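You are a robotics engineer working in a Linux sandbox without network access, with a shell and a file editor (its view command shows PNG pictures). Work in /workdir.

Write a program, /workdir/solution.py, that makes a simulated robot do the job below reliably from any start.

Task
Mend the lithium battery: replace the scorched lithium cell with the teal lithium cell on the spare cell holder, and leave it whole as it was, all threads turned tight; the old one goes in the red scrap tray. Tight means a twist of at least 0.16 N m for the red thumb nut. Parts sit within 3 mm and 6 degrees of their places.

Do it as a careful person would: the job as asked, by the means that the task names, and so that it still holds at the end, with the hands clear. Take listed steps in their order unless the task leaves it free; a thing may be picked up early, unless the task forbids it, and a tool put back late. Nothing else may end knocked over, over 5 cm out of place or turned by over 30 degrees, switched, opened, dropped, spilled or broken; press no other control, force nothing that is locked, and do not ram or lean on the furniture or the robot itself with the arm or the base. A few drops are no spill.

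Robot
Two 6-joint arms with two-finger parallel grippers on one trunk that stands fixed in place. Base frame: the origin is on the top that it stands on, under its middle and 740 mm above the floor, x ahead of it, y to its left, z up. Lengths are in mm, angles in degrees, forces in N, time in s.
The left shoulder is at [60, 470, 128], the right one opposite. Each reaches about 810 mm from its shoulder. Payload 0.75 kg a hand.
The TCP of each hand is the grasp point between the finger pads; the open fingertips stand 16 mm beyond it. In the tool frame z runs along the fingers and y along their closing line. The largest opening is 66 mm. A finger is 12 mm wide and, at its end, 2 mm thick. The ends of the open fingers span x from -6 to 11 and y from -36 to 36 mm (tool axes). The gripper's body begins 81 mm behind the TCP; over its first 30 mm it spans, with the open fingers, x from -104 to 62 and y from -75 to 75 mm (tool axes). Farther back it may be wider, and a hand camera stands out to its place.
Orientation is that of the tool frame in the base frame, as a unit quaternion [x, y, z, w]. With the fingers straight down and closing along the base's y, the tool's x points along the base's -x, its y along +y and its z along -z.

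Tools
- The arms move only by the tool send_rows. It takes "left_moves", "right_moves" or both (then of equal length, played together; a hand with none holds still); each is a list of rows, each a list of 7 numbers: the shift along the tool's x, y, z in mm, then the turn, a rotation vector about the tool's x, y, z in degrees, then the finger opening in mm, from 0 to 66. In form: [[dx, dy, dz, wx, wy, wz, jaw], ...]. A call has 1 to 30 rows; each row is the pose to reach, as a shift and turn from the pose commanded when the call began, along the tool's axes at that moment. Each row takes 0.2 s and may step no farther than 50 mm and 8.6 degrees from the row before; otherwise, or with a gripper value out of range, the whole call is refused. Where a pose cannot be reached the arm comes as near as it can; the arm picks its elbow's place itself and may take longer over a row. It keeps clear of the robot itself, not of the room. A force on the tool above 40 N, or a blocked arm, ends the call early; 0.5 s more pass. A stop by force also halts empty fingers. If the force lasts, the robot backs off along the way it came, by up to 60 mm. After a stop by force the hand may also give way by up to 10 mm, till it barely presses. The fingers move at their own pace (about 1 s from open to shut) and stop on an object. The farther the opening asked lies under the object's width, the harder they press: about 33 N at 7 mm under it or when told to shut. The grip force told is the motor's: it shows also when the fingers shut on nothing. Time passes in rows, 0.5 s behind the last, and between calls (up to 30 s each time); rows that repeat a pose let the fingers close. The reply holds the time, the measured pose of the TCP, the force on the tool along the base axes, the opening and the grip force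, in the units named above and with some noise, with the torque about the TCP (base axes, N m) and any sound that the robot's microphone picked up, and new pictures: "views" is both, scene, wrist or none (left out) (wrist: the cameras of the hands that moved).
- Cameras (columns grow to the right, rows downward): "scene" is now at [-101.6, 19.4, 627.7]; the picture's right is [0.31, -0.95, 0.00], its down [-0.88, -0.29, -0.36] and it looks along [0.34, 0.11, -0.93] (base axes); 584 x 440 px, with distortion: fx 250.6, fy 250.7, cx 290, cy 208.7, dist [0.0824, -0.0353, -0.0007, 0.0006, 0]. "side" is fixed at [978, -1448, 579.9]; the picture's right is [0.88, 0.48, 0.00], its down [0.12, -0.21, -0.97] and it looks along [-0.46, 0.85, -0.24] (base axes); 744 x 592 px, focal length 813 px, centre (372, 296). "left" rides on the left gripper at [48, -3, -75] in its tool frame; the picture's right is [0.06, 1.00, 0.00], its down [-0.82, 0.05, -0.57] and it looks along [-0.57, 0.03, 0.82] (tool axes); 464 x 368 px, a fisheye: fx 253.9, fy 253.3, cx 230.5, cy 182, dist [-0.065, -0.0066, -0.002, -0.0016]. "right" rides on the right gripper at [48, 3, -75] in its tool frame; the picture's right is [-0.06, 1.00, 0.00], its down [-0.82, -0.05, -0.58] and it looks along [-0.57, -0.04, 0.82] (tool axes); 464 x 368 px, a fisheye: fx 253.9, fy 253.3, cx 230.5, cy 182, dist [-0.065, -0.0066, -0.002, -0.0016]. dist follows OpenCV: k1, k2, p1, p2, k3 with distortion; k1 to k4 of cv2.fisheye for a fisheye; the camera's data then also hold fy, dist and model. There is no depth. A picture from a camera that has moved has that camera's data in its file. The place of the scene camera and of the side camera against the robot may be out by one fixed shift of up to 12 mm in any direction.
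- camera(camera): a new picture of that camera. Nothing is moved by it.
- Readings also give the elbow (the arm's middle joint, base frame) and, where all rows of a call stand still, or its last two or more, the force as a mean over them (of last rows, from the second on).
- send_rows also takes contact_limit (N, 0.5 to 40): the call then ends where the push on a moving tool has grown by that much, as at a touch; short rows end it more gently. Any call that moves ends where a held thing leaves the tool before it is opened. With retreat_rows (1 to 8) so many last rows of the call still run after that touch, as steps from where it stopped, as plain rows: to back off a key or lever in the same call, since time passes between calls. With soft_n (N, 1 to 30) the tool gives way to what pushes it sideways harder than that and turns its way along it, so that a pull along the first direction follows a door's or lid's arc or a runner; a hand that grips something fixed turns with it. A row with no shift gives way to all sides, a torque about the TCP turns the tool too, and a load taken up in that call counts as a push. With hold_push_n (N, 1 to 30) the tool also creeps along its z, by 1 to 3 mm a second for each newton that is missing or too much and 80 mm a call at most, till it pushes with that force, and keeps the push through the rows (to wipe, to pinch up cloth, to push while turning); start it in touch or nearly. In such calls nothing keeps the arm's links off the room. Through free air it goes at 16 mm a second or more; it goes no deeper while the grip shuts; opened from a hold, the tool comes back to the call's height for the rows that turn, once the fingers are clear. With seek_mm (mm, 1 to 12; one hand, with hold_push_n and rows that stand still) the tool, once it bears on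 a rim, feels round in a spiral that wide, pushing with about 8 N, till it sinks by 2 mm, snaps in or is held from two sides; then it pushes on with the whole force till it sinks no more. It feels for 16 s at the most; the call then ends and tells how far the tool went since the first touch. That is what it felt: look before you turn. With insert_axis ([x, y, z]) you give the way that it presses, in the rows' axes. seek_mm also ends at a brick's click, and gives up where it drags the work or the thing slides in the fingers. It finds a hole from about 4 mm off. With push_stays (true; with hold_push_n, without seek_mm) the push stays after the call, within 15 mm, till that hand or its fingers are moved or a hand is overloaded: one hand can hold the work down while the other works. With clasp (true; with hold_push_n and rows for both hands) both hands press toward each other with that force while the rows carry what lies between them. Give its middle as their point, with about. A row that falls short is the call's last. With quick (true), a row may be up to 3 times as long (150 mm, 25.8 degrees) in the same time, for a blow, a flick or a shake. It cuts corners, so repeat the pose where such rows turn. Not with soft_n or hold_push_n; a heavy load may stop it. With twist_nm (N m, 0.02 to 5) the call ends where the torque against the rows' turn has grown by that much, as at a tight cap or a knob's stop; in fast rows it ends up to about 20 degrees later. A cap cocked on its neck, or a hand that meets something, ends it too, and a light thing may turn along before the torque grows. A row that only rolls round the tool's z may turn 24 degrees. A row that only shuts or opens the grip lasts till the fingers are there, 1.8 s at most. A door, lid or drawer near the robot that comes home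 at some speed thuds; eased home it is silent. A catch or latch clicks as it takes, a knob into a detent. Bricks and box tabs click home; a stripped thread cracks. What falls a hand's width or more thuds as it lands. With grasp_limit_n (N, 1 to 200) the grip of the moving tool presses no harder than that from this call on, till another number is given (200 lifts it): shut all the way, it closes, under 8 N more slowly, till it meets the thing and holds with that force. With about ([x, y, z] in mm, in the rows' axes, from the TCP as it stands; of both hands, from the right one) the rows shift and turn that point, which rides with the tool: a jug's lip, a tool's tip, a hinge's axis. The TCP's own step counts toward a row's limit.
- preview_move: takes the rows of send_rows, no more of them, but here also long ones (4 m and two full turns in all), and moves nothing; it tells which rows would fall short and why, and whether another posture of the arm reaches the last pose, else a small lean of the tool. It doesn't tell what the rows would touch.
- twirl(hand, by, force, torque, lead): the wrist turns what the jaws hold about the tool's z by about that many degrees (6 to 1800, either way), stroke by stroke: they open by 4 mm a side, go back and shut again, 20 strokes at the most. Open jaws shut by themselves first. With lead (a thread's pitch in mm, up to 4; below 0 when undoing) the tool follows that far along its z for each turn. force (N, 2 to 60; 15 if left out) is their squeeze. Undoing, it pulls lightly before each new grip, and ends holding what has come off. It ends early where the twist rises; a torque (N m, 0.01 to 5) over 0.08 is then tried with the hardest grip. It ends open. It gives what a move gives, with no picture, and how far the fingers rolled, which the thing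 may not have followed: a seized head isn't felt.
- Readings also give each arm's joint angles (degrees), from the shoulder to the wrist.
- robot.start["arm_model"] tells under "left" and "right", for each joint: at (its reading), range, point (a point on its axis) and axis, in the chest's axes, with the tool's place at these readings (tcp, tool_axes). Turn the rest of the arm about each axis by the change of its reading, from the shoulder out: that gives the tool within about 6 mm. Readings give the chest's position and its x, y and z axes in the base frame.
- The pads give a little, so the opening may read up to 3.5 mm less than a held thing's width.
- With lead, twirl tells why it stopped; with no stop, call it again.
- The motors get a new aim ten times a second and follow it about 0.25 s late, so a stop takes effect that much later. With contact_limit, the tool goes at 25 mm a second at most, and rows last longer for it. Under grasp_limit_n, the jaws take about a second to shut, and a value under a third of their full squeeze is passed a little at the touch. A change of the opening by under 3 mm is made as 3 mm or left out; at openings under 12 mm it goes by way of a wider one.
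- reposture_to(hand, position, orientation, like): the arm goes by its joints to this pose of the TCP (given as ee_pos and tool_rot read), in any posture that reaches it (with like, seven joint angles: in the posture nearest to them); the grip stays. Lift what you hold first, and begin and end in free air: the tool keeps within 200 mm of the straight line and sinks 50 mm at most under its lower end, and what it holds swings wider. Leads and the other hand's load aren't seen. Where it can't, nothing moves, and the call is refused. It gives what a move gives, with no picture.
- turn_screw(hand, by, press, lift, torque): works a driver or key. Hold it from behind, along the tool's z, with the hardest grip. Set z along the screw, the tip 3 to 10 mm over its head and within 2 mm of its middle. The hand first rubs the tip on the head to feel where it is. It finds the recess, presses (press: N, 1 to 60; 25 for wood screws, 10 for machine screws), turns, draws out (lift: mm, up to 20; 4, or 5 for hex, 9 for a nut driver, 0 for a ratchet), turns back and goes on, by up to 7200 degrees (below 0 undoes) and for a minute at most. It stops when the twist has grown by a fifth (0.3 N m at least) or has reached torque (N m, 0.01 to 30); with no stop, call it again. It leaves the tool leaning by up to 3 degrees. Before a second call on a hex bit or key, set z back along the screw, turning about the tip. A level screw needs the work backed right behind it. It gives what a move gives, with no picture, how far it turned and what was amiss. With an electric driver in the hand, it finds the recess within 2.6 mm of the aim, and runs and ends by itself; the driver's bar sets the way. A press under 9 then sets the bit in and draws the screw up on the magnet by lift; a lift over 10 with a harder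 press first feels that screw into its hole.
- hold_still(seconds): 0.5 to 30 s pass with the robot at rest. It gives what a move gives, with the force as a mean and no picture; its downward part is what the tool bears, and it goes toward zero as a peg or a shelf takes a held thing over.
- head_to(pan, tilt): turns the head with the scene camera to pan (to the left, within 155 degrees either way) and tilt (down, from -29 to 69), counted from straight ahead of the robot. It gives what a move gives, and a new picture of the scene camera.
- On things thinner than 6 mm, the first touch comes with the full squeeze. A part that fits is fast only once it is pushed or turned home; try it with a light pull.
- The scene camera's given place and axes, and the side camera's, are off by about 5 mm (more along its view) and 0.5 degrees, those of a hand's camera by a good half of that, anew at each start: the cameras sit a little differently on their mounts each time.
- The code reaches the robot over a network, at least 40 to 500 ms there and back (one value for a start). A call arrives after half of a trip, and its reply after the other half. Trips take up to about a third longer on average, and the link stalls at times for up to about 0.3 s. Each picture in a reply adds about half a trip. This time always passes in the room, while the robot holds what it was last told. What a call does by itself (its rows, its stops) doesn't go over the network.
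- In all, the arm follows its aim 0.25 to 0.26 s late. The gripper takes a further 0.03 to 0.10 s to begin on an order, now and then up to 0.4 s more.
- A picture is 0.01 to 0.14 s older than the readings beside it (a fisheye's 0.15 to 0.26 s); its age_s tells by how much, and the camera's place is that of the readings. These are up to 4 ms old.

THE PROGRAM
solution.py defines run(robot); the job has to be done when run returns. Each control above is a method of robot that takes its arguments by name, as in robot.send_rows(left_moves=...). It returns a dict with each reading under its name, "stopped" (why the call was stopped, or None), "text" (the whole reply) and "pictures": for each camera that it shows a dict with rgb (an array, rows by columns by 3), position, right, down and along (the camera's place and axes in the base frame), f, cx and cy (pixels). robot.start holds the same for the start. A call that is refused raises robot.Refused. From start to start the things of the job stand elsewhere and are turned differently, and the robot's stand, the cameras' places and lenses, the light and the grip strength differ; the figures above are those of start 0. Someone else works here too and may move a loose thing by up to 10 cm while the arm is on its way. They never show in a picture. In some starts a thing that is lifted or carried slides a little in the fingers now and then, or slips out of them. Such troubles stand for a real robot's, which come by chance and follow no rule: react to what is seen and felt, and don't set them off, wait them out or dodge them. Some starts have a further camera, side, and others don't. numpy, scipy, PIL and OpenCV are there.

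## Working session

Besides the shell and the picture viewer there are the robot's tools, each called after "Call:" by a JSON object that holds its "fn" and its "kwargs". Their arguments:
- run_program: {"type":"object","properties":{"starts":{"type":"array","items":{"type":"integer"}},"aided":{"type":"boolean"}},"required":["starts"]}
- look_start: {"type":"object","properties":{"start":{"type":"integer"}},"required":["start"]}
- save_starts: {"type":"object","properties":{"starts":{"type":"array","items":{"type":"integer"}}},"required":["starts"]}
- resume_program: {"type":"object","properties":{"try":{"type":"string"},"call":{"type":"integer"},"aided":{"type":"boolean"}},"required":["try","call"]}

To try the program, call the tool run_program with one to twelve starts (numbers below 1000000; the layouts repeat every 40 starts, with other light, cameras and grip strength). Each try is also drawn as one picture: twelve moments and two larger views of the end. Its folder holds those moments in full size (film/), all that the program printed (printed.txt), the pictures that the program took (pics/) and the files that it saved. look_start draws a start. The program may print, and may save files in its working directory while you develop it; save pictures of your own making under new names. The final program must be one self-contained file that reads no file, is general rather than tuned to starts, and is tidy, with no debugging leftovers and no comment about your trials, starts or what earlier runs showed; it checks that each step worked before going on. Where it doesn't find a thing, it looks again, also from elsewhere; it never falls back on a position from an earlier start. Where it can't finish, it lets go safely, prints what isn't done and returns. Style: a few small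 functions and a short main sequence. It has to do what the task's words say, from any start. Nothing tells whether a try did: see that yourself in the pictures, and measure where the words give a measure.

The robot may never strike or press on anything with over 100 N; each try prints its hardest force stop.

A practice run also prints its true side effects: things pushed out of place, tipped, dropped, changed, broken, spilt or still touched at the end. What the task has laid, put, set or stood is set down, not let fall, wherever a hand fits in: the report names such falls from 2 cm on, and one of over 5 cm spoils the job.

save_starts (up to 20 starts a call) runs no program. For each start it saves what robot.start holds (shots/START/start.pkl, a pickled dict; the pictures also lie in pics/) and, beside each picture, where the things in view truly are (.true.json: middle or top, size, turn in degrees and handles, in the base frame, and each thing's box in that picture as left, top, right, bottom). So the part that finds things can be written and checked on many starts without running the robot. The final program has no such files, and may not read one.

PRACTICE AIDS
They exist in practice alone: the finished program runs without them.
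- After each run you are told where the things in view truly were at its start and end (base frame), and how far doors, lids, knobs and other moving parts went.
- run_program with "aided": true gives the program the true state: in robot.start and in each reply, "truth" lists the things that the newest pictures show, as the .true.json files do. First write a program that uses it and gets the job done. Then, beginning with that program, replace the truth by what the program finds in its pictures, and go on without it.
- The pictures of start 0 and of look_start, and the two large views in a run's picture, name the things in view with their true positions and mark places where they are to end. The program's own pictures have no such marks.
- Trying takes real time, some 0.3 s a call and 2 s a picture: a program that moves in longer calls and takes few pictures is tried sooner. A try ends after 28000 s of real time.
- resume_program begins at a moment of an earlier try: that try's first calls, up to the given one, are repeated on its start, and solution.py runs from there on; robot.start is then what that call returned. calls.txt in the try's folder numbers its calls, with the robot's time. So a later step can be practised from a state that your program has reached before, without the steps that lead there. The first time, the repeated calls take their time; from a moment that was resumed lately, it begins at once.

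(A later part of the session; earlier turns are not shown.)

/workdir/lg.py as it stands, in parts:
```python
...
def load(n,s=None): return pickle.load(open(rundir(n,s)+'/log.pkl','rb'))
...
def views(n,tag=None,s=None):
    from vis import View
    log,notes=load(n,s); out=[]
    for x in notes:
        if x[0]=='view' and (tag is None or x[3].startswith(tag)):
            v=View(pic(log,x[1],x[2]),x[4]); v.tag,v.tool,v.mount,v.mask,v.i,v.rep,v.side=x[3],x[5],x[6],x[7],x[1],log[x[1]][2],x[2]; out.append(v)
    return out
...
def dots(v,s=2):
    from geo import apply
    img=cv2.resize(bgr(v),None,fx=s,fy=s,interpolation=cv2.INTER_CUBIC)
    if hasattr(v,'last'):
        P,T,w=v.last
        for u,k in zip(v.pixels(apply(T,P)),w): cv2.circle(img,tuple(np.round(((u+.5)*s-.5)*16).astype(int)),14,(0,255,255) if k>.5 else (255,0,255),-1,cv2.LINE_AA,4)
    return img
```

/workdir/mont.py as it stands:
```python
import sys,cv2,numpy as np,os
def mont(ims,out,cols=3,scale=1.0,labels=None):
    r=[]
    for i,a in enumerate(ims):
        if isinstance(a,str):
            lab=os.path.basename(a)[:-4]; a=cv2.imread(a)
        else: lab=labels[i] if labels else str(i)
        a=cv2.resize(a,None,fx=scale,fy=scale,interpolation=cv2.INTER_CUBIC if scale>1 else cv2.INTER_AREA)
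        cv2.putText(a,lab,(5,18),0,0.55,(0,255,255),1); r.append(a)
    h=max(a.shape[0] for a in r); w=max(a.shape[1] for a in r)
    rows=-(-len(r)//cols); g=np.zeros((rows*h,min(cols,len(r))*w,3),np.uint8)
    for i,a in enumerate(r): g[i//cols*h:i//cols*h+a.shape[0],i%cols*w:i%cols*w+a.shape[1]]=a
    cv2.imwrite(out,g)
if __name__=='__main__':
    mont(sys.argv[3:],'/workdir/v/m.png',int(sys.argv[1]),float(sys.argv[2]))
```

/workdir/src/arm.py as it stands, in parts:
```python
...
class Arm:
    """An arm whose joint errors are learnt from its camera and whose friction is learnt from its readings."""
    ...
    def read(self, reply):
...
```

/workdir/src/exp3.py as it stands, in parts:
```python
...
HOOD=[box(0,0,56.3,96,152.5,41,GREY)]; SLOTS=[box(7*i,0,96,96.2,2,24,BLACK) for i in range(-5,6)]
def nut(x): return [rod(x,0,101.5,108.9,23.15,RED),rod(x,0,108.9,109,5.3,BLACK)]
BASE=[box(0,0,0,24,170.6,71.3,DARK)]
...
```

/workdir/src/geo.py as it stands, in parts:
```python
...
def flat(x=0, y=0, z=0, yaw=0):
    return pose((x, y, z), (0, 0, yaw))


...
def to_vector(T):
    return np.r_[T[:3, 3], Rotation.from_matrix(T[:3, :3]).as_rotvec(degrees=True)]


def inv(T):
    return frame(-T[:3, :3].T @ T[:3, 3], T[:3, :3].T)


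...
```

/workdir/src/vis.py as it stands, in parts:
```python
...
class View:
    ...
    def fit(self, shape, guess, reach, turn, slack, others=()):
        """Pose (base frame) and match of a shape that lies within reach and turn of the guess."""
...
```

Call:
{"fn": "run_program", "kwargs": {"starts": [36,22,28], "aided": true}}

```text
start 36: the program ran to its end; ended at 45 s after 23 calls; force stops 0; side effects: none; picture: runs/011_start36/film.png
truly, at the start (base frame, mm): battery base middle [200.0, -38.0, 52.0], turned -69.0 degrees; teal lithium cell middle [189.0, -8.0, 41.0], turned -69.0 degrees; teal lithium cell middle [197.0, -28.0, 41.0], turned -69.0 degrees; teal lithium cell middle [212.0, -288.0, 33.0], turned 92.0 degrees; teal lithium cell middle [212.0, -67.0, 41.0], turned -69.0 degrees; grey battery hood middle [200.0, -38.0, 78.0], turned -69.0 degrees; red thumb nut middle [179.0, 18.0, 102.0], turned -69.0 degrees; red thumb nut middle [222.0, -94.0, 102.0], turned -69.0 degrees; scorched lithium cell middle [204.0, -48.0, 41.0], turned -69.0 degrees; red scrap tray top [251.0, 167.0, 4.0], turned -86.0 degrees; battery leaflet middle [460.0, -123.0, 133.0], turned -84.0 degrees; red scrap tray middle [251.0, 167.0, 14.0], turned -86.0 degrees; spare cell holder middle [261.0, -262.0, 11.0], turned -92.0 degrees; yellow polishing cloth middle [423.0, 310.0, 18.0], its own corners [[497.0, 290.0, 1.0], [512.0, 374.0, 7.0], [339.0, 287.0, 1.0], [414.0, 184.0, 1.0]], 29% lying open
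truly, at the end (base frame, mm): battery base middle [200.0, -38.0, 52.0], turned -69.0 degrees; teal lithium cell middle [189.0, -8.0, 41.0], turned -69.0 degrees; teal lithium cell middle [197.0, -28.0, 41.0], turned -69.0 degrees; teal lithium cell middle [212.0, -288.0, 33.0], turned 92.0 degrees; teal lithium cell middle [212.0, -67.0, 41.0], turned -69.0 degrees; grey battery hood middle [200.0, -38.0, 78.0], turned -69.0 degrees; red thumb nut middle [179.0, 18.0, 102.0], turned -69.0 degrees; red thumb nut middle [222.0, -94.0, 102.0], turned -69.0 degrees; scorched lithium cell middle [204.0, -48.0, 41.0], turned -69.0 degrees; red scrap tray top [251.0, 167.0, 4.0], turned -86.0 degrees; red scrap tray middle [251.0, 167.0, 14.0], turned -86.0 degrees; spare cell holder middle [261.0, -262.0, 11.0], turned -92.0 degrees; battery leaflet middle [460.0, -123.0, 133.0], turned -84.0 degrees; yellow polishing cloth middle [423.0, 310.0, 18.0], its own corners [[497.0, 290.0, 1.0], [512.0, 374.0, 7.0], [339.0, 287.0, 1.0], [414.0, 184.0, 1.0]], 29% lying open
mount [-4.13 -0.25  5.43 -0.13 -0.36 -0.17] 1.0
fit cal [-10.57   3.16  -2.35   1.43   1.59  -0.59] 0.88
fit cal [-0.45 -0.06 -0.07  0.02 -0.06  0.01] 0.96
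fit cal [-0.57  2.05 -0.02  0.67  0.06 -0.  ] 0.77
fit cal [ 1.24  0.35 -0.36 -0.15 -0.54  0.02] 0.87
fit cal [ 1.02  0.34  0.24 -0.09 -0.38  0.  ] 0.86
[  0.    -0.16  -0.17  -0.1   -1.77  -0.42   0.04   0.    -0.08   0.    -0.     0.02   0.46  -0.05 206.28 -36.71 110.91] 0.3783235878711816
truth [200. -38.   0.] 111.0
fit nut [ 0.13 -0.55 -0.37 -0.53 -0.27  0.03] 0.86
Traceback (most recent call last):
  File "solution.py", line 565, in run
    _run(REC)
    ~~~~^^^^^
  File "solution.py", line 526, in run
    a.roll(-320,0,grasp_limit_n=20); N=raised(N,min(.7,100.3-N[2,3])); w=a.width; q=a.q[5]
    ~~~~~~^^^^^^^^^^^^^^^^^^^^^^^^^
  File "solution.py", line 404, in roll
    return self.rows([[0, 0, 0, 0, 0, turn] for turn in [*first, *turns, angle]], quick=pace > 24, **options)
           ~~~~~~~~~^^^^^^^^^^^^^^^^^^^^^^^^^^^^^^^^^^^^^^^^^^^^^^^^^^^^^^^^^^^^^^^^^^^^^^^^^^^^^^^^^^^^^^^^^
  File "solution.py", line 393, in rows
    self.read(self.robot.send_rows(**{self.side + '_moves': [[*map(float, row), float(self.jaw)] for row in rows]}, **options))
              ~~~~~~~~~~~~~~~~~~~~^^^^^^^^^^^^^^^^^^^^^^^^^^^^^^^^^^^^^^^^^^^^^^^^^^^^^^^^^^^^^^^^^^^^^^^^^^^^^^^^^^^^^^^^^^^^
  File "solution.py", line 556, in call
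    rep = getattr(s.r, name)(**k)
Refused: row 2 steps farther than a row can; nothing moved

start 22: the program ran to its end; ended at 44 s after 23 calls; force stops 0; side effects: none; picture: runs/011_start22/film.png
truly, at the start (base frame, mm): battery base middle [262.0, 71.0, 52.0], turned -74.0 degrees; teal lithium cell middle [253.0, 101.0, 41.0], turned -74.0 degrees; teal lithium cell middle [259.0, 81.0, 41.0], turned -74.0 degrees; teal lithium cell middle [271.0, -123.0, 37.0], turned -78.0 degrees; teal lithium cell middle [271.0, 41.0, 41.0], turned -74.0 degrees; grey battery hood middle [262.0, 71.0, 78.0], turned -74.0 degrees; red thumb nut middle [245.0, 129.0, 102.0], turned -74.0 degrees; red thumb nut middle [278.0, 13.0, 102.0], turned -74.0 degrees; scorched lithium cell middle [265.0, 61.0, 41.0], turned -74.0 degrees; red scrap tray top [273.0, 291.0, 4.0], turned -97.0 degrees; battery leaflet middle [440.0, -16.0, 133.0], turned -91.0 degrees; red scrap tray middle [273.0, 291.0, 14.0], turned -97.0 degrees; spare cell holder middle [271.0, -123.0, 11.0], turned -78.0 degrees; yellow polishing cloth middle [423.0, 410.0, 18.0], its own corners [[497.0, 390.0, 1.0], [512.0, 474.0, 7.0], [339.0, 387.0, 1.0], [414.0, 284.0, 1.0]], 29% lying open
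truly, at the end (base frame, mm): battery base middle [262.0, 71.0, 52.0], turned -74.0 degrees; teal lithium cell middle [253.0, 101.0, 41.0], turned -74.0 degrees; teal lithium cell middle [259.0, 81.0, 41.0], turned -74.0 degrees; teal lithium cell middle [271.0, -123.0, 37.0], turned -78.0 degrees; teal lithium cell middle [271.0, 41.0, 41.0], turned -74.0 degrees; grey battery hood middle [262.0, 71.0, 78.0], turned -74.0 degrees; red thumb nut middle [245.0, 129.0, 102.0], turned -74.0 degrees; red thumb nut middle [278.0, 13.0, 102.0], turned -74.0 degrees; scorched lithium cell middle [265.0, 61.0, 41.0], turned -74.0 degrees; red scrap tray top [273.0, 291.0, 4.0], turned -97.0 degrees; battery leaflet middle [440.0, -16.0, 133.0], turned -91.0 degrees; spare cell holder middle [271.0, -123.0, 11.0], turned -78.0 degrees; red scrap tray middle [273.0, 291.0, 14.0], turned -97.0 degrees; yellow polishing cloth middle [423.0, 410.0, 18.0], its own corners [[497.0, 390.0, 1.0], [512.0, 474.0, 7.0], [339.0, 387.0, 1.0], [414.0, 284.0, 1.0]], 29% lying open
mount [ 3.2   2.01  0.02 -0.14  0.36 -0.09] 1.0
fit cal [ -8.29 -10.56   0.4    0.52   0.81   1.42] 0.68
fit cal [-2.05 -1.38 -1.06 -2.56  0.5   2.12] 0.62
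fit cal [ 3.14 -1.29  1.49 -0.63 -1.12 -0.67] 0.68
fit cal [ 0.38 -9.49 -0.34 -4.52 -0.19 -0.15] 0.83
fit cal [  2.44 -12.84   2.47  -3.33  -0.81  -0.51] 0.86
[  0.     1.53  -2.15  -4.6   -1.2    2.67   0.02  -0.    -0.33   0.11  -0.04   0.2    0.86  -0.27 278.32  70.91 -69.54] 3.3402888441443763
truth [262.  71.   0.] -74.0
fit nut [-1.01 -2.9  -1.04 -0.64  0.03 -0.15] 0.91
Traceback (most recent call last):
  File "solution.py", line 565, in run
    _run(REC)
    ~~~~^^^^^
  File "solution.py", line 526, in run
    a.roll(-320,0,grasp_limit_n=20); N=raised(N,min(.7,100.3-N[2,3])); w=a.width; q=a.q[5]
    ~~~~~~^^^^^^^^^^^^^^^^^^^^^^^^^
  File "solution.py", line 404, in roll
    return self.rows([[0, 0, 0, 0, 0, turn] for turn in [*first, *turns, angle]], quick=pace > 24, **options)
           ~~~~~~~~~^^^^^^^^^^^^^^^^^^^^^^^^^^^^^^^^^^^^^^^^^^^^^^^^^^^^^^^^^^^^^^^^^^^^^^^^^^^^^^^^^^^^^^^^^
  File "solution.py", line 393, in rows
    self.read(self.robot.send_rows(**{self.side + '_moves': [[*map(float, row), float(self.jaw)] for row in rows]}, **options))
              ~~~~~~~~~~~~~~~~~~~~^^^^^^^^^^^^^^^^^^^^^^^^^^^^^^^^^^^^^^^^^^^^^^^^^^^^^^^^^^^^^^^^^^^^^^^^^^^^^^^^^^^^^^^^^^^^
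  File "solution.py", line 556, in call
    rep = getattr(s.r, name)(**k)
Refused: row 2 steps farther than a row can; nothing moved

start 28: the program ran to its end; ended at 47 s after 22 calls; force stops 0; side effects: none; picture: runs/011_start28/film.png
truly, at the start (base frame, mm): battery base middle [159.0, -72.0, 52.0], turned -31.0 degrees; teal lithium cell middle [132.0, -56.0, 41.0], turned -31.0 degrees; teal lithium cell middle [150.0, -67.0, 41.0], turned -31.0 degrees; teal lithium cell middle [208.0, -249.0, 33.0], turned 144.0 degrees; teal lithium cell middle [186.0, -89.0, 41.0], turned -31.0 degrees; grey battery hood middle [159.0, -72.0, 78.0], turned -31.0 degrees; red thumb nut middle [108.0, -41.0, 102.0], turned -31.0 degrees; red thumb nut middle [210.0, -103.0, 102.0], turned -31.0 degrees; scorched lithium cell middle [168.0, -78.0, 41.0], turned -31.0 degrees; red scrap tray top [265.0, 213.0, 4.0], turned -96.0 degrees; battery leaflet middle [413.0, -95.0, 133.0], turned -84.0 degrees; spare cell holder middle [250.0, -220.0, 11.0], turned -90.0 degrees; red scrap tray middle [265.0, 213.0, 14.0], turned -96.0 degrees; yellow polishing cloth middle [423.0, 360.0, 18.0], its own corners [[497.0, 340.0, 1.0], [512.0, 424.0, 7.0], [339.0, 338.0, 1.0], [414.0, 235.0, 1.0]], 29% lying open
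truly, at the end (base frame, mm): battery base middle [159.0, -72.0, 52.0], turned -31.0 degrees; teal lithium cell middle [132.0, -56.0, 41.0], turned -31.0 degrees; teal lithium cell middle [150.0, -67.0, 41.0], turned -31.0 degrees; teal lithium cell middle [208.0, -249.0, 33.0], turned 144.0 degrees; teal lithium cell middle [186.0, -89.0, 41.0], turned -31.0 degrees; grey battery hood middle [159.0, -72.0, 78.0], turned -31.0 degrees; red thumb nut middle [108.0, -41.0, 102.0], turned -31.0 degrees; red thumb nut middle [210.0, -103.0, 102.0], turned -31.0 degrees; scorched lithium cell middle [168.0, -78.0, 41.0], turned -31.0 degrees; red scrap tray top [265.0, 213.0, 4.0], turned -96.0 degrees; spare cell holder middle [250.0, -220.0, 11.0], turned -90.0 degrees; battery leaflet middle [413.0, -95.0, 133.0], turned -84.0 degrees; red scrap tray middle [265.0, 213.0, 14.0], turned -96.0 degrees; yellow polishing cloth middle [423.0, 360.0, 18.0], its own corners [[497.0, 340.0, 1.0], [512.0, 424.0, 7.0], [339.0, 338.0, 1.0], [414.0, 235.0, 1.0]], 29% lying open
mount [ 1.04 -2.69 -1.7   0.2   0.09 -0.11] 0.9974038140800263
fit cal [-10.09 -14.18  -1.72  -2.12   3.3   -1.38] 0.86
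fit cal [ 0.65 -0.27  0.2  -0.26  0.15  0.02] 0.86
fit cal [ 0.8  -0.24  0.23 -0.19 -0.3   0.04] 0.90
fit cal [ 0.21  0.09 -0.21  0.07 -0.05  0.14] 0.88
fit cal [ 0.83 -1.01 -1.03 -0.03 -0.22 -0.12] 0.86
[ -0.    -0.07  -0.09   3.38   1.42  -1.96  -0.02  -0.01   0.     0.02  -0.01  -0.15  -0.38  -0.22 147.42 -66.81 149.73] 0.4609490831908593
truth [159. -72.   0.] 149.0
fit nut [ 0.63  0.19  0.19  0.02 -0.23  0.15] 0.92
Traceback (most recent call last):
  File "solution.py", line 565, in run
    _run(REC)
    ~~~~^^^^^
  File "solution.py", line 526, in run
    a.roll(-320,0,grasp_limit_n=20); N=raised(N,min(.7,100.3-N[2,3])); w=a.width; q=a.q[5]
    ~~~~~~^^^^^^^^^^^^^^^^^^^^^^^^^
  File "solution.py", line 404, in roll
    return self.rows([[0, 0, 0, 0, 0, turn] for turn in [*first, *turns, angle]], quick=pace > 24, **options)
           ~~~~~~~~~^^^^^^^^^^^^^^^^^^^^^^^^^^^^^^^^^^^^^^^^^^^^^^^^^^^^^^^^^^^^^^^^^^^^^^^^^^^^^^^^^^^^^^^^^
  File "solution.py", line 393, in rows
    self.read(self.robot.send_rows(**{self.side + '_moves': [[*map(float, row), float(self.jaw)] for row in rows]}, **options))
              ~~~~~~~~~~~~~~~~~~~~^^^^^^^^^^^^^^^^^^^^^^^^^^^^^^^^^^^^^^^^^^^^^^^^^^^^^^^^^^^^^^^^^^^^^^^^^^^^^^^^^^^^^^^^^^^^
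  File "solution.py", line 556, in call
    rep = getattr(s.r, name)(**k)
Refused: row 2 steps farther than a row can; nothing moved
```

```bash
cd /workdir; ls -la --time-style=full-iso runs/ | tail -3| cut -c30-; cut -c1-200 runs/011_start36/printed.txt | head -50
```

```text
6 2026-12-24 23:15:18.306555917 +0000 011_start22
6 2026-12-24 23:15:19.766555851 +0000 011_start28
6 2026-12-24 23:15:18.550555906 +0000 011_start36
mount [-4.13 -0.25  5.43 -0.13 -0.36 -0.17] 1.0
fit cal [-10.57   3.16  -2.35   1.43   1.59  -0.59] 0.88
fit cal [-0.45 -0.06 -0.07  0.02 -0.06  0.01] 0.96
fit cal [-0.57  2.05 -0.02  0.67  0.06 -0.  ] 0.77
fit cal [ 1.24  0.35 -0.36 -0.15 -0.54  0.02] 0.87
fit cal [ 1.02  0.34  0.24 -0.09 -0.38  0.  ] 0.86
[  0.    -0.16  -0.17  -0.1   -1.77  -0.42   0.04   0.    -0.08   0.    -0.     0.02   0.46  -0.05 206.28 -36.71 110.91] 0.3783235878711816
truth [200. -38.   0.] 111.0
fit nut [ 0.13 -0.55 -0.37 -0.53 -0.27  0.03] 0.86
Traceback (most recent call last):
  File "solution.py", line 565, in run
    _run(REC)
    ~~~~^^^^^
  File "solution.py", line 526, in run
    a.roll(-320,0,grasp_limit_n=20); N=raised(N,min(.7,100.3-N[2,3])); w=a.width; q=a.q[5]
    ~~~~~~^^^^^^^^^^^^^^^^^^^^^^^^^
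  File "solution.py", line 404, in roll
    return self.rows([[0, 0, 0, 0, 0, turn] for turn in [*first, *turns, angle]], quick=pace > 24, **options)
           ~~~~~~~~~^^^^^^^^^^^^^^^^^^^^^^^^^^^^^^^^^^^^^^^^^^^^^^^^^^^^^^^^^^^^^^^^^^^^^^^^^^^^^^^^^^^^^^^^^
  File "solution.py", line 393, in rows
    self.read(self.robot.send_rows(**{self.side + '_moves': [[*map(float, row), float(self.jaw)] for row in rows]}, **options))
              ~~~~~~~~~~~~~~~~~~~~^^^^^^^^^^^^^^^^^^^^^^^^^^^^^^^^^^^^^^^^^^^^^^^^^^^^^^^^^^^^^^^^^^^^^^^^^^^^^^^^^^^^^^^^^^^^
  File "solution.py", line 556, in call
    rep = getattr(s.r, name)(**k)
Refused: row 2 steps farther than a row can; nothing moved
```

```bash
cd /workdir && cat > t4.py <<'E'
from lg import *
from arm import *
import time
exec(open('src/exp3.py').read().split('def truth')[0])
class R: pass
for n,s in ((11,22),):
    log,notes=load(n,s); V=views(n,'cal',s); r=R(); r.start=log[0][2]; a=Arm(r,V[0].side); a.first_mount=a.mount=V[0].mount
    t=[t for t in r.start['truth'] if 'base' in t['name']][0]; B=flat(*t['centre'][:2],0,t['yaw']); sights=[]
    P=HOOD+nut(-60)+nut(60)+BASE; ims=[]
    for v in V[:3]:
        a.read(v.rep); v.T=a.T@a.mount; sl=[30,30,10,4,4,8]
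        T,m=v.fit(np.array(P),B,30,8,sl); print(to_vector(inv(B)@T),m); ims.append(dots(v))
        for i in range(3): T,m=v.fit(np.array(P),T,10,3,sl); print(to_vector(inv(B)@T),m)
        T,m=v.fit(np.array(P+SLOTS),T,0,0,sl); print(to_vector(inv(B)@T),m);ims.append(dots(v))
mont(ims,'v/m.png',2,.9)
E
python3 t4.py
```

```text
[ -8.31 -10.5    0.5    0.57   0.8    1.3 ] 0.5468111199457951
[ -8.32 -10.5    0.52   0.57   0.82   1.3 ] 0.5423536826378241
[ -8.32 -10.48   0.57   0.57   0.82   1.32] 0.5463973706945461
[ -8.33 -10.5    0.52   0.57   0.82   1.31] 0.5488911492008289
[ -8.3  -10.57   0.42   0.52   0.82   1.4 ] 0.6837613175129041
[-14.39 -13.07   2.96  -2.1    3.56   4.05] 0.4277639884916506
[ -9.45 -18.06   0.06  -6.04   1.16   2.31] 0.8466877504800627
[ -8.97 -18.13  -0.18  -6.1    0.85   2.29] 0.8253761851469742
[ -8.87 -18.11  -0.2   -6.1    0.78   2.29] 0.8252852231368925
[ -8.99 -18.11  -0.12  -6.1    0.93   2.31] 0.8983620395217791
[-5.54 -7.1   2.04  2.08 -0.38  1.27] 0.5555075116487336
[-5.61 -6.84  2.25  2.27 -0.35  1.29] 0.5580989405636491
[-5.65 -6.91  2.26  2.24 -0.3   1.27] 0.5584390386879208
[-5.63 -6.92  2.23  2.22 -0.33  1.27] 0.554248604391528
[-5.97 -6.99  2.02  2.11 -0.1   1.39] 0.6694097870470307
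```

View /workdir/v/m.png

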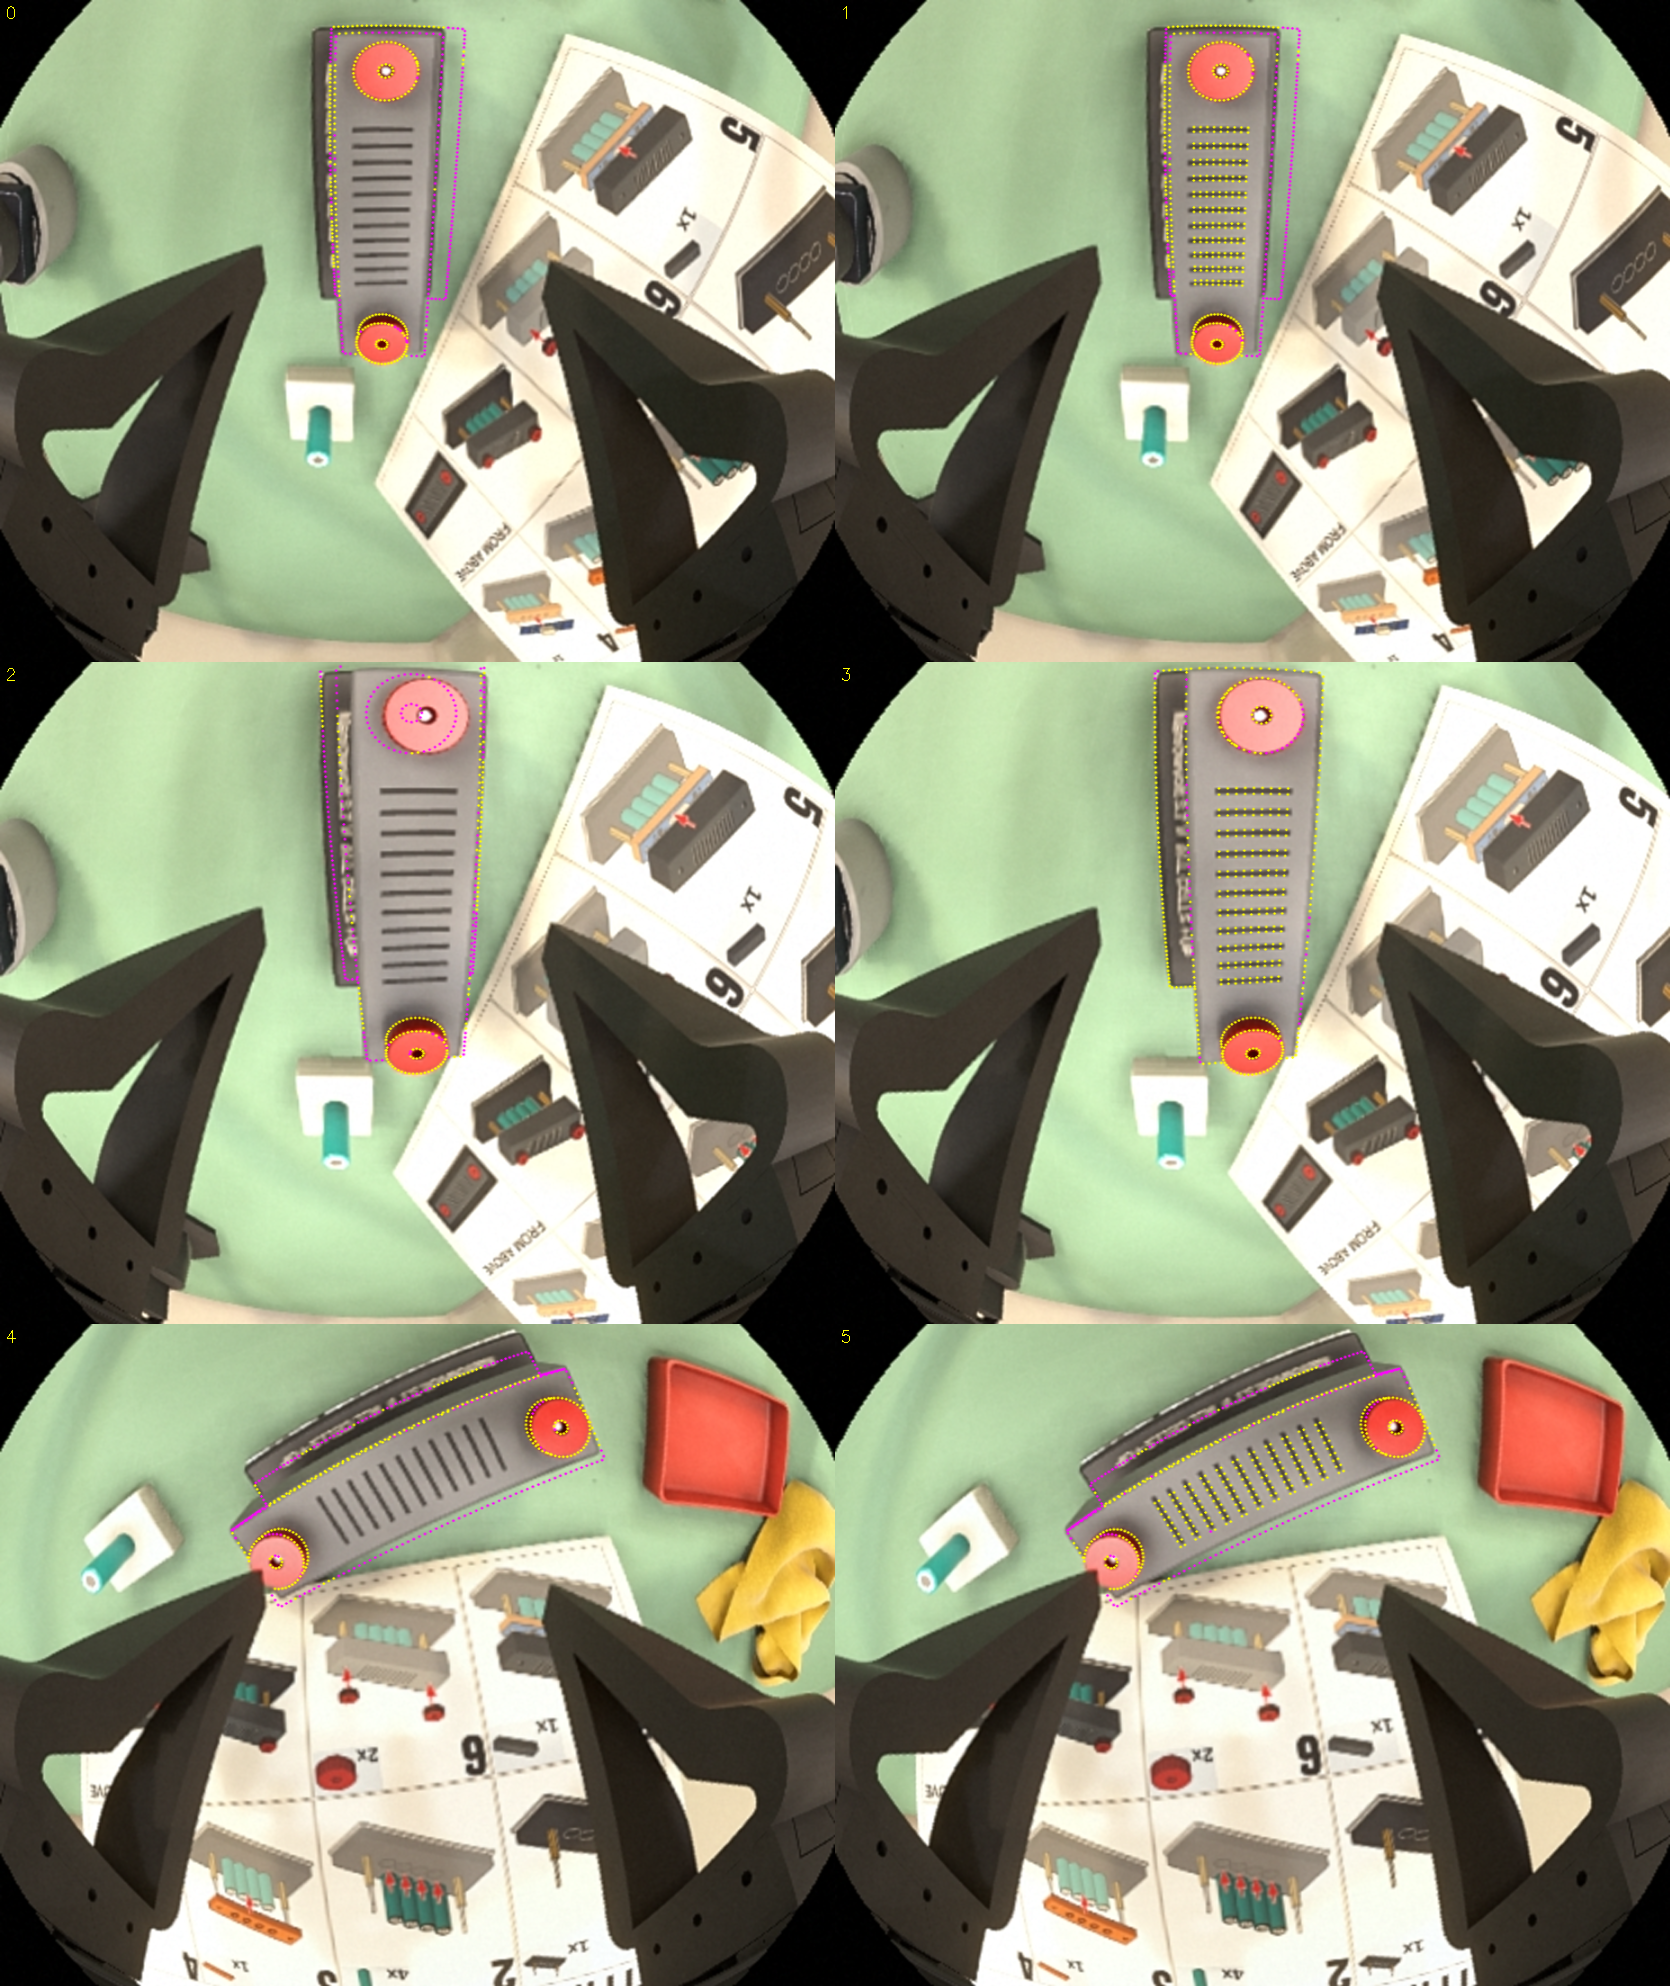

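```bash
cd /workdir && ls && wc -l src/*.py && cat src/geo.py src/vis.py
```

```text
calfing2.py
lg.py
mk.py
mont.py
old
pics
runs
shots
showtruth.py
solution.py
src
start0
t1.py
t2.py
t3.py
t4.py
v
  207 src/arm.py
   39 src/base0.py
   28 src/bundle.py
   45 src/cam.py
   28 src/exp2.py
   32 src/exp3.py
   12 src/exp4.py
   16 src/exp5.py
   26 src/exp6.py
   20 src/fit0.py
   80 src/fit1.py
   73 src/geo.py
   25 src/kin0.py
   28 src/rec.py
  190 src/vis.py
  849 total
import cv2
import numpy as np
from scipy.optimize import least_squares
from scipy.spatial.transform import Rotation


# ---------------------------------------------------------------- poses (4 x 4, mm and degrees)

def pose(place=(0, 0, 0), turn=(0, 0, 0)):
    T = np.eye(4)
    T[:3, :3] = cv2.Rodrigues(np.radians(np.array(turn, float)))[0]
    T[:3, 3] = place
    return T


def flat(x=0, y=0, z=0, yaw=0):
    return pose((x, y, z), (0, 0, yaw))


def frame(place, axes):
    T = pose(place)
    T[:3, :3] = axes
    return T


def to_pose(v):
    return pose(v[:3], v[3:])


def to_vector(T):
    return np.r_[T[:3, 3], Rotation.from_matrix(T[:3, :3]).as_rotvec(degrees=True)]


def inv(T):
    return frame(-T[:3, :3].T @ T[:3, 3], T[:3, :3].T)


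def apply(T, points):
    return np.asarray(points, float) @ T[:3, :3].T + T[:3, 3]


def gap(goal, T):
    """Shift and turn, along the base's axes, that take T to the goal."""
    return to_vector(frame(goal[:3, 3] - T[:3, 3], goal[:3, :3] @ T[:3, :3].T))


def yaw_of(T):
    return np.degrees(np.arctan2(T[1, 0], T[0, 0]))


def raised(T, height):
    return pose((0, 0, height)) @ T


def norm(v):
    return np.linalg.norm(v, axis=-1)


def unit(v):
    return v / (norm(v)[..., None] + 1e-9)


def grid(*ranges):
    return np.stack(np.meshgrid(*ranges, indexing='ij'), -1).reshape(-1, len(ranges))


def span(half, step):
    return np.arange(-round(half / step), round(half / step) + 1) * step


DOWN = pose(turn=(0, 180, 0))


from geo import *
# ---------------------------------------------------------------- pictures and shapes

BENCH, GREY, DARK, BLACK = (135, 170, 125), (125, 120, 115), (60, 57, 55), (35, 30, 30)
RED, TEAL, BROWN, WHITE = (220, 45, 35), (20, 150, 150), (65, 45, 35), (225, 220, 210)
ORANGE, BLUE, BRASS, BEIGE = (230, 120, 35), (35, 65, 150), (200, 160, 70), (215, 205, 175)


def box(x, y, z0, z1, length, width, colour):
    return [0, x, y, (z0 + z1) / 2, length / 2, width / 2, (z1 - z0) / 2, *colour]


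def rod(x, y, z0, z1, width, colour):
    return [1, *box(x, y, z0, z1, width, width, colour)[1:]]


def cast(shape, T, rays):
    """Distance and colour at which rays from the origin meet a shape placed at T."""
    eye, half = inv(T)[:3, 3] - shape[:, 1:4], shape[:, 4:7]
    d = (rays @ T[:3, :3])[:, None] + 1e-9
    near, far = (-eye - half * np.sign(d)) / d, (-eye + half * np.sign(d)) / d
    a, b = (d[..., :2] ** 2).sum(-1), (d[..., :2] * eye[:, :2]).sum(-1)
    square = b * b - a * ((eye[:, :2] ** 2).sum(-1) - half[:, 0] ** 2)
    root, is_rod = np.sqrt(abs(square)) * np.sign(square), shape[:, 0] > 0
    enter = np.where(is_rod, (-b - root) / a, near[..., :2].max(-1))
    leave = np.where(is_rod, (-b + root) / a, far[..., :2].min(-1))
    depth = np.maximum(enter, near[..., 2])
    depth[(depth > np.minimum(leave, far[..., 2])) | (depth < 0)] = 1e4
    hit = np.arange(len(rays)), depth.argmin(1)
    return depth[hit], shape[hit[1], 7:] * np.where(enter[hit] > near[..., 2][hit], .7, 1)[:, None]


def paint(bodies, rays):
    depth, colour = np.full(len(rays), 9e3), np.tile(np.array(BENCH, float), (len(rays), 1))
    for shape, T in bodies:
        d, c = cast(shape, T, rays)
        colour[d < depth] = c[d < depth]
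        depth = np.minimum(depth, d)
    return depth, colour


def outline(shape, eye):
    """Points on a shape's edges as seen from the eye, the edges' directions and each point's solid."""
    rows = []
    for index, solid in enumerate(shape):
        middle, half = solid[1:4], solid[4:7]
        levels = np.array([[0, 0, 1], [0, 0, -1]])[:2 if half[2] > .3 else 1]
        if solid[0]:
            angles = np.linspace(0, 2 * np.pi, max(12, int(4 * half[0])), endpoint=False)
            ring = np.c_[np.cos(angles), np.sin(angles), 0 * angles]
            rows += [np.c_[middle + (ring + z) * half, np.cross([0, 0, 1], ring), 0 * angles + index] for z in levels]
            x, y, _ = eye - middle
            angles = np.arctan2(y, x) + np.arccos(min(1, half[0] / np.hypot(x, y))) * np.array([1, -1])
            corners, lines = np.c_[np.cos(angles), np.sin(angles), 0 * angles], []
        else:
            corners = np.array([[1, 1, 0], [1, -1, 0], [-1, -1, 0], [-1, 1, 0]])
            lines = [(corners[i] + z, corners[i - 1] + z) for z in levels for i in range(4)]
        for a, b in lines + [(c - levels[0], c + levels[0]) for c in corners]:
            count = int(norm((b - a) * half) / 2.5)
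            along = (np.arange(count)[:, None] + .5) / max(count, 1)
            rows.append(np.c_[middle + (a + along * (b - a)) * half, np.tile([*unit(b - a), index], (count, 1))])
    rows = np.vstack(rows)
    return rows[:, :3], rows[:, 3:6], rows[:, 6].astype(int)


class View:
    """A picture with its lens; T is the camera's pose and mask the pixels that show the room."""

    def __init__(self, picture, T=None):
        self.rgb = picture['rgb']
        self.image = cv2.GaussianBlur(self.rgb.astype(np.float32), (0, 0), .7)
        self.fisheye, self.dist = picture.get('model') == 'fisheye', np.array(picture.get('dist', np.zeros(5)), float)
        self.K = np.array([[picture['f'], 0, picture['cx']], [0, picture.get('fy', picture['f']), picture['cy']], [0, 0, 1]])
        given = frame(picture['position'], np.c_[picture['right'], picture['down'], picture['along']])
        self.T = given if T is None else T
        self.mask = np.zeros(self.rgb.shape[:2], np.uint8)
        cv2.circle(self.mask, (int(picture['cx']), int(picture['cy'])), 245 if self.fisheye else 999, 1, -1)
        self.mask[:3] = self.mask[-3:] = self.mask[:, :3] = self.mask[:, -3:] = 0

    def pixels(self, points):
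        """Where points in the camera's frame appear."""
        k, r = self.dist, norm(points[..., :2]) + 1e-9
        if self.fisheye:
            t = np.arctan2(r, points[..., 2])
            bent = t * np.polyval([*k[::-1], 1], t * t)
        else:
            t = np.minimum(r / np.maximum(points[..., 2], 1e-3), 1.7)
            bent = t * np.polyval([k[4], k[1], k[0], 1], t * t)
        return points[..., :2] * (bent / r)[..., None] * np.diag(self.K)[:2] + self.K[:2, 2]

    def rays(self, pixels):
        undistort = cv2.fisheye.undistortPoints if self.fisheye else cv2.undistortPoints
        xy = undistort(np.array(pixels, float).reshape(-1, 1, 2), self.K, self.dist)[:, 0]
        return unit(np.c_[xy, np.ones(len(xy))])

    def on_level(self, pixels, height):
        rays = self.rays(pixels) @ self.T[:3, :3].T
        return self.T[:3, 3] + rays * (height - self.T[2, 3]) / np.minimum(rays[:, 2:], -1e-3)

    def sample(self, pixels, image=None):
        spots = pixels.reshape(len(pixels), -1, 2).astype(np.float32)
        values = cv2.remap(self.image if image is None else image, spots, None, cv2.INTER_CUBIC, borderMode=cv2.BORDER_REPLICATE)
        return values.reshape(*pixels.shape[:-1], -1)

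    def shows(self, pixels):
        column, row = np.clip(np.round(pixels).astype(int), 0, np.array(self.mask.shape[::-1]) - 1).T
        return self.mask[row, column] > 0

    def across(self, T, points, directions):
        """Pixels of edge points and the edges' normals in the picture."""
        pixels = self.pixels(apply(T, points))
        along = unit(self.pixels(apply(T, points + .1 * directions)) - pixels)
        return pixels, along[:, ::-1] * [-1, 1]

    def edges(self, shape, T, others=()):
        """The visible edge points of a shape at T (camera frame), with the change of colour due across each."""
        points, directions, solids = outline(shape, inv(T)[:3, 3])
        pixels, normals = self.across(T, points, directions)
        seen, bodies = apply(T, points), [(shape, T), *others]
        keep = self.shows(pixels) & (seen[:, 2] > 10)
        keep[keep] = paint(bodies, unit(seen[keep]))[0] > norm(seen[keep]) - .5
        change = np.zeros_like(points)
        if keep.any():
            sides = [paint(bodies, self.rays((pixels + side * normals)[keep]))[1] for side in (1, -1)]
            change[keep] = sides[0] - sides[1]
        change -= .5 * change.mean(1, keepdims=True)
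        keep = norm(change) > 15
        return points[keep], directions[keep], unit(change[keep]), solids[keep]

    def snap(self, pixels, normals, change, reach):
        """The nearby pixels at which the colour changes as it should, and how clearly (0 to 1)."""
        steps = np.arange(-reach - 1, reach + 1.1, .5)
        profile = (self.sample(pixels[:, None] + normals[:, None] * steps[:, None]) * change[:, None]).sum(-1)
        slope = profile[:, 2:] - profile[:, :-2]
        a, b, c, steps = slope[:, :-2], slope[:, 1:-1], slope[:, 2:], steps[2:-2]
        peaks = b * (b >= a) * (b >= c)
        best = np.arange(len(b)), (peaks * np.exp(-.5 * (steps / reach) ** 2)).argmax(1)
        shift = steps[best[1]] + .25 * np.clip((a - c)[best] / np.minimum((a - 2 * b + c)[best], -1e-6), -2, 2)
        return pixels + shift[:, None] * normals, np.clip((peaks[best] - 3) / 10, 0, 1)

    def search(self, edges, poses, blur):
        """The pose among many whose edges match the picture best."""
        points, directions, change = (a[::len(a) // 150 + 1] for a in edges[:3])
        step = self.across(poses[len(poses) // 2], points, directions)[1] * blur * 1.6
        image, scores = cv2.GaussianBlur(self.image, (0, 0), blur), []
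        for some in np.array_split(poses, len(poses) // 2000 + 1):
            pixels = self.pixels(points @ some[:, :3, :3].transpose(0, 2, 1) + some[:, None, :3, 3])
            match = ((self.sample(pixels + step, image) - self.sample(pixels - step, image)) * change).sum(-1)
            scores.append(np.tanh(np.maximum(match, -10) / 40).mean(1))
        return poses[np.concatenate(scores).argmax()]

    def refine(self, edges_at, prior, slack, T, reaches):
        """Pulls the pose T onto the edges in the picture; gives it, the share of edges met and their weight."""
        v, hold = to_vector(inv(prior) @ T), 1 / np.square(slack)
        for reach in reaches:
            points, directions, change = edges_at(prior @ to_pose(v))[:3]
            if len(points) < 12:
                return T, 0, np.diag(hold)
            pixels, normals = self.across(prior @ to_pose(v), points, directions)
            found, clear = self.snap(pixels, normals, change, reach)

            def miss(v):
                return ((self.pixels(apply(prior @ to_pose(v), points)) - found) * normals).sum(1)

            for _ in range(4):
                r = miss(v)
                J = np.stack([miss(v + .01 * e) - r for e in np.eye(6)], 1) / .01
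                weighted = J.T * clear / (4 + (8 * r / reach) ** 2)
                v = v - np.linalg.solve(weighted @ J + np.diag(hold), weighted @ r + hold * v)
        self.last = points, prior @ to_pose(v), clear * (abs(miss(v)) < 1)  #DEV
        return prior @ to_pose(v), np.mean(clear * (abs(miss(v)) < 1)), weighted @ J

    def fit(self, shape, guess, reach, turn, slack, others=()):
        """Pose (base frame) and match of a shape that lies within reach and turn of the guess."""
        to_camera = inv(self.T)
        others = [(s, to_camera @ T) for s, T in others]
        T = prior = to_camera @ guess
        pixel = norm(apply(T, shape[0, 1:4])) / self.K[0, 0]
        for blur in (3, 1.2):
            edges, step = self.edges(shape, T, others), 1.6 * blur * pixel
            if len(edges[0]) < 12:
                return guess, 0
            swing = min(turn, np.degrees(step / abs(edges[0][:, :2]).max())) or 1
            moves = grid(span(reach, step), span(reach, step), [0], span(turn, swing))
            T = self.search(edges, T @ np.array([flat(*move) for move in moves]), blur)
            reach, turn = min(reach, 1.5 * step), min(turn, 1.5 * swing)
        T, match, self.weight = self.refine(lambda T: self.edges(shape, T, others), prior, slack, T, (5, 3, 2, 1.5))
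        return self.T @ T, match
```

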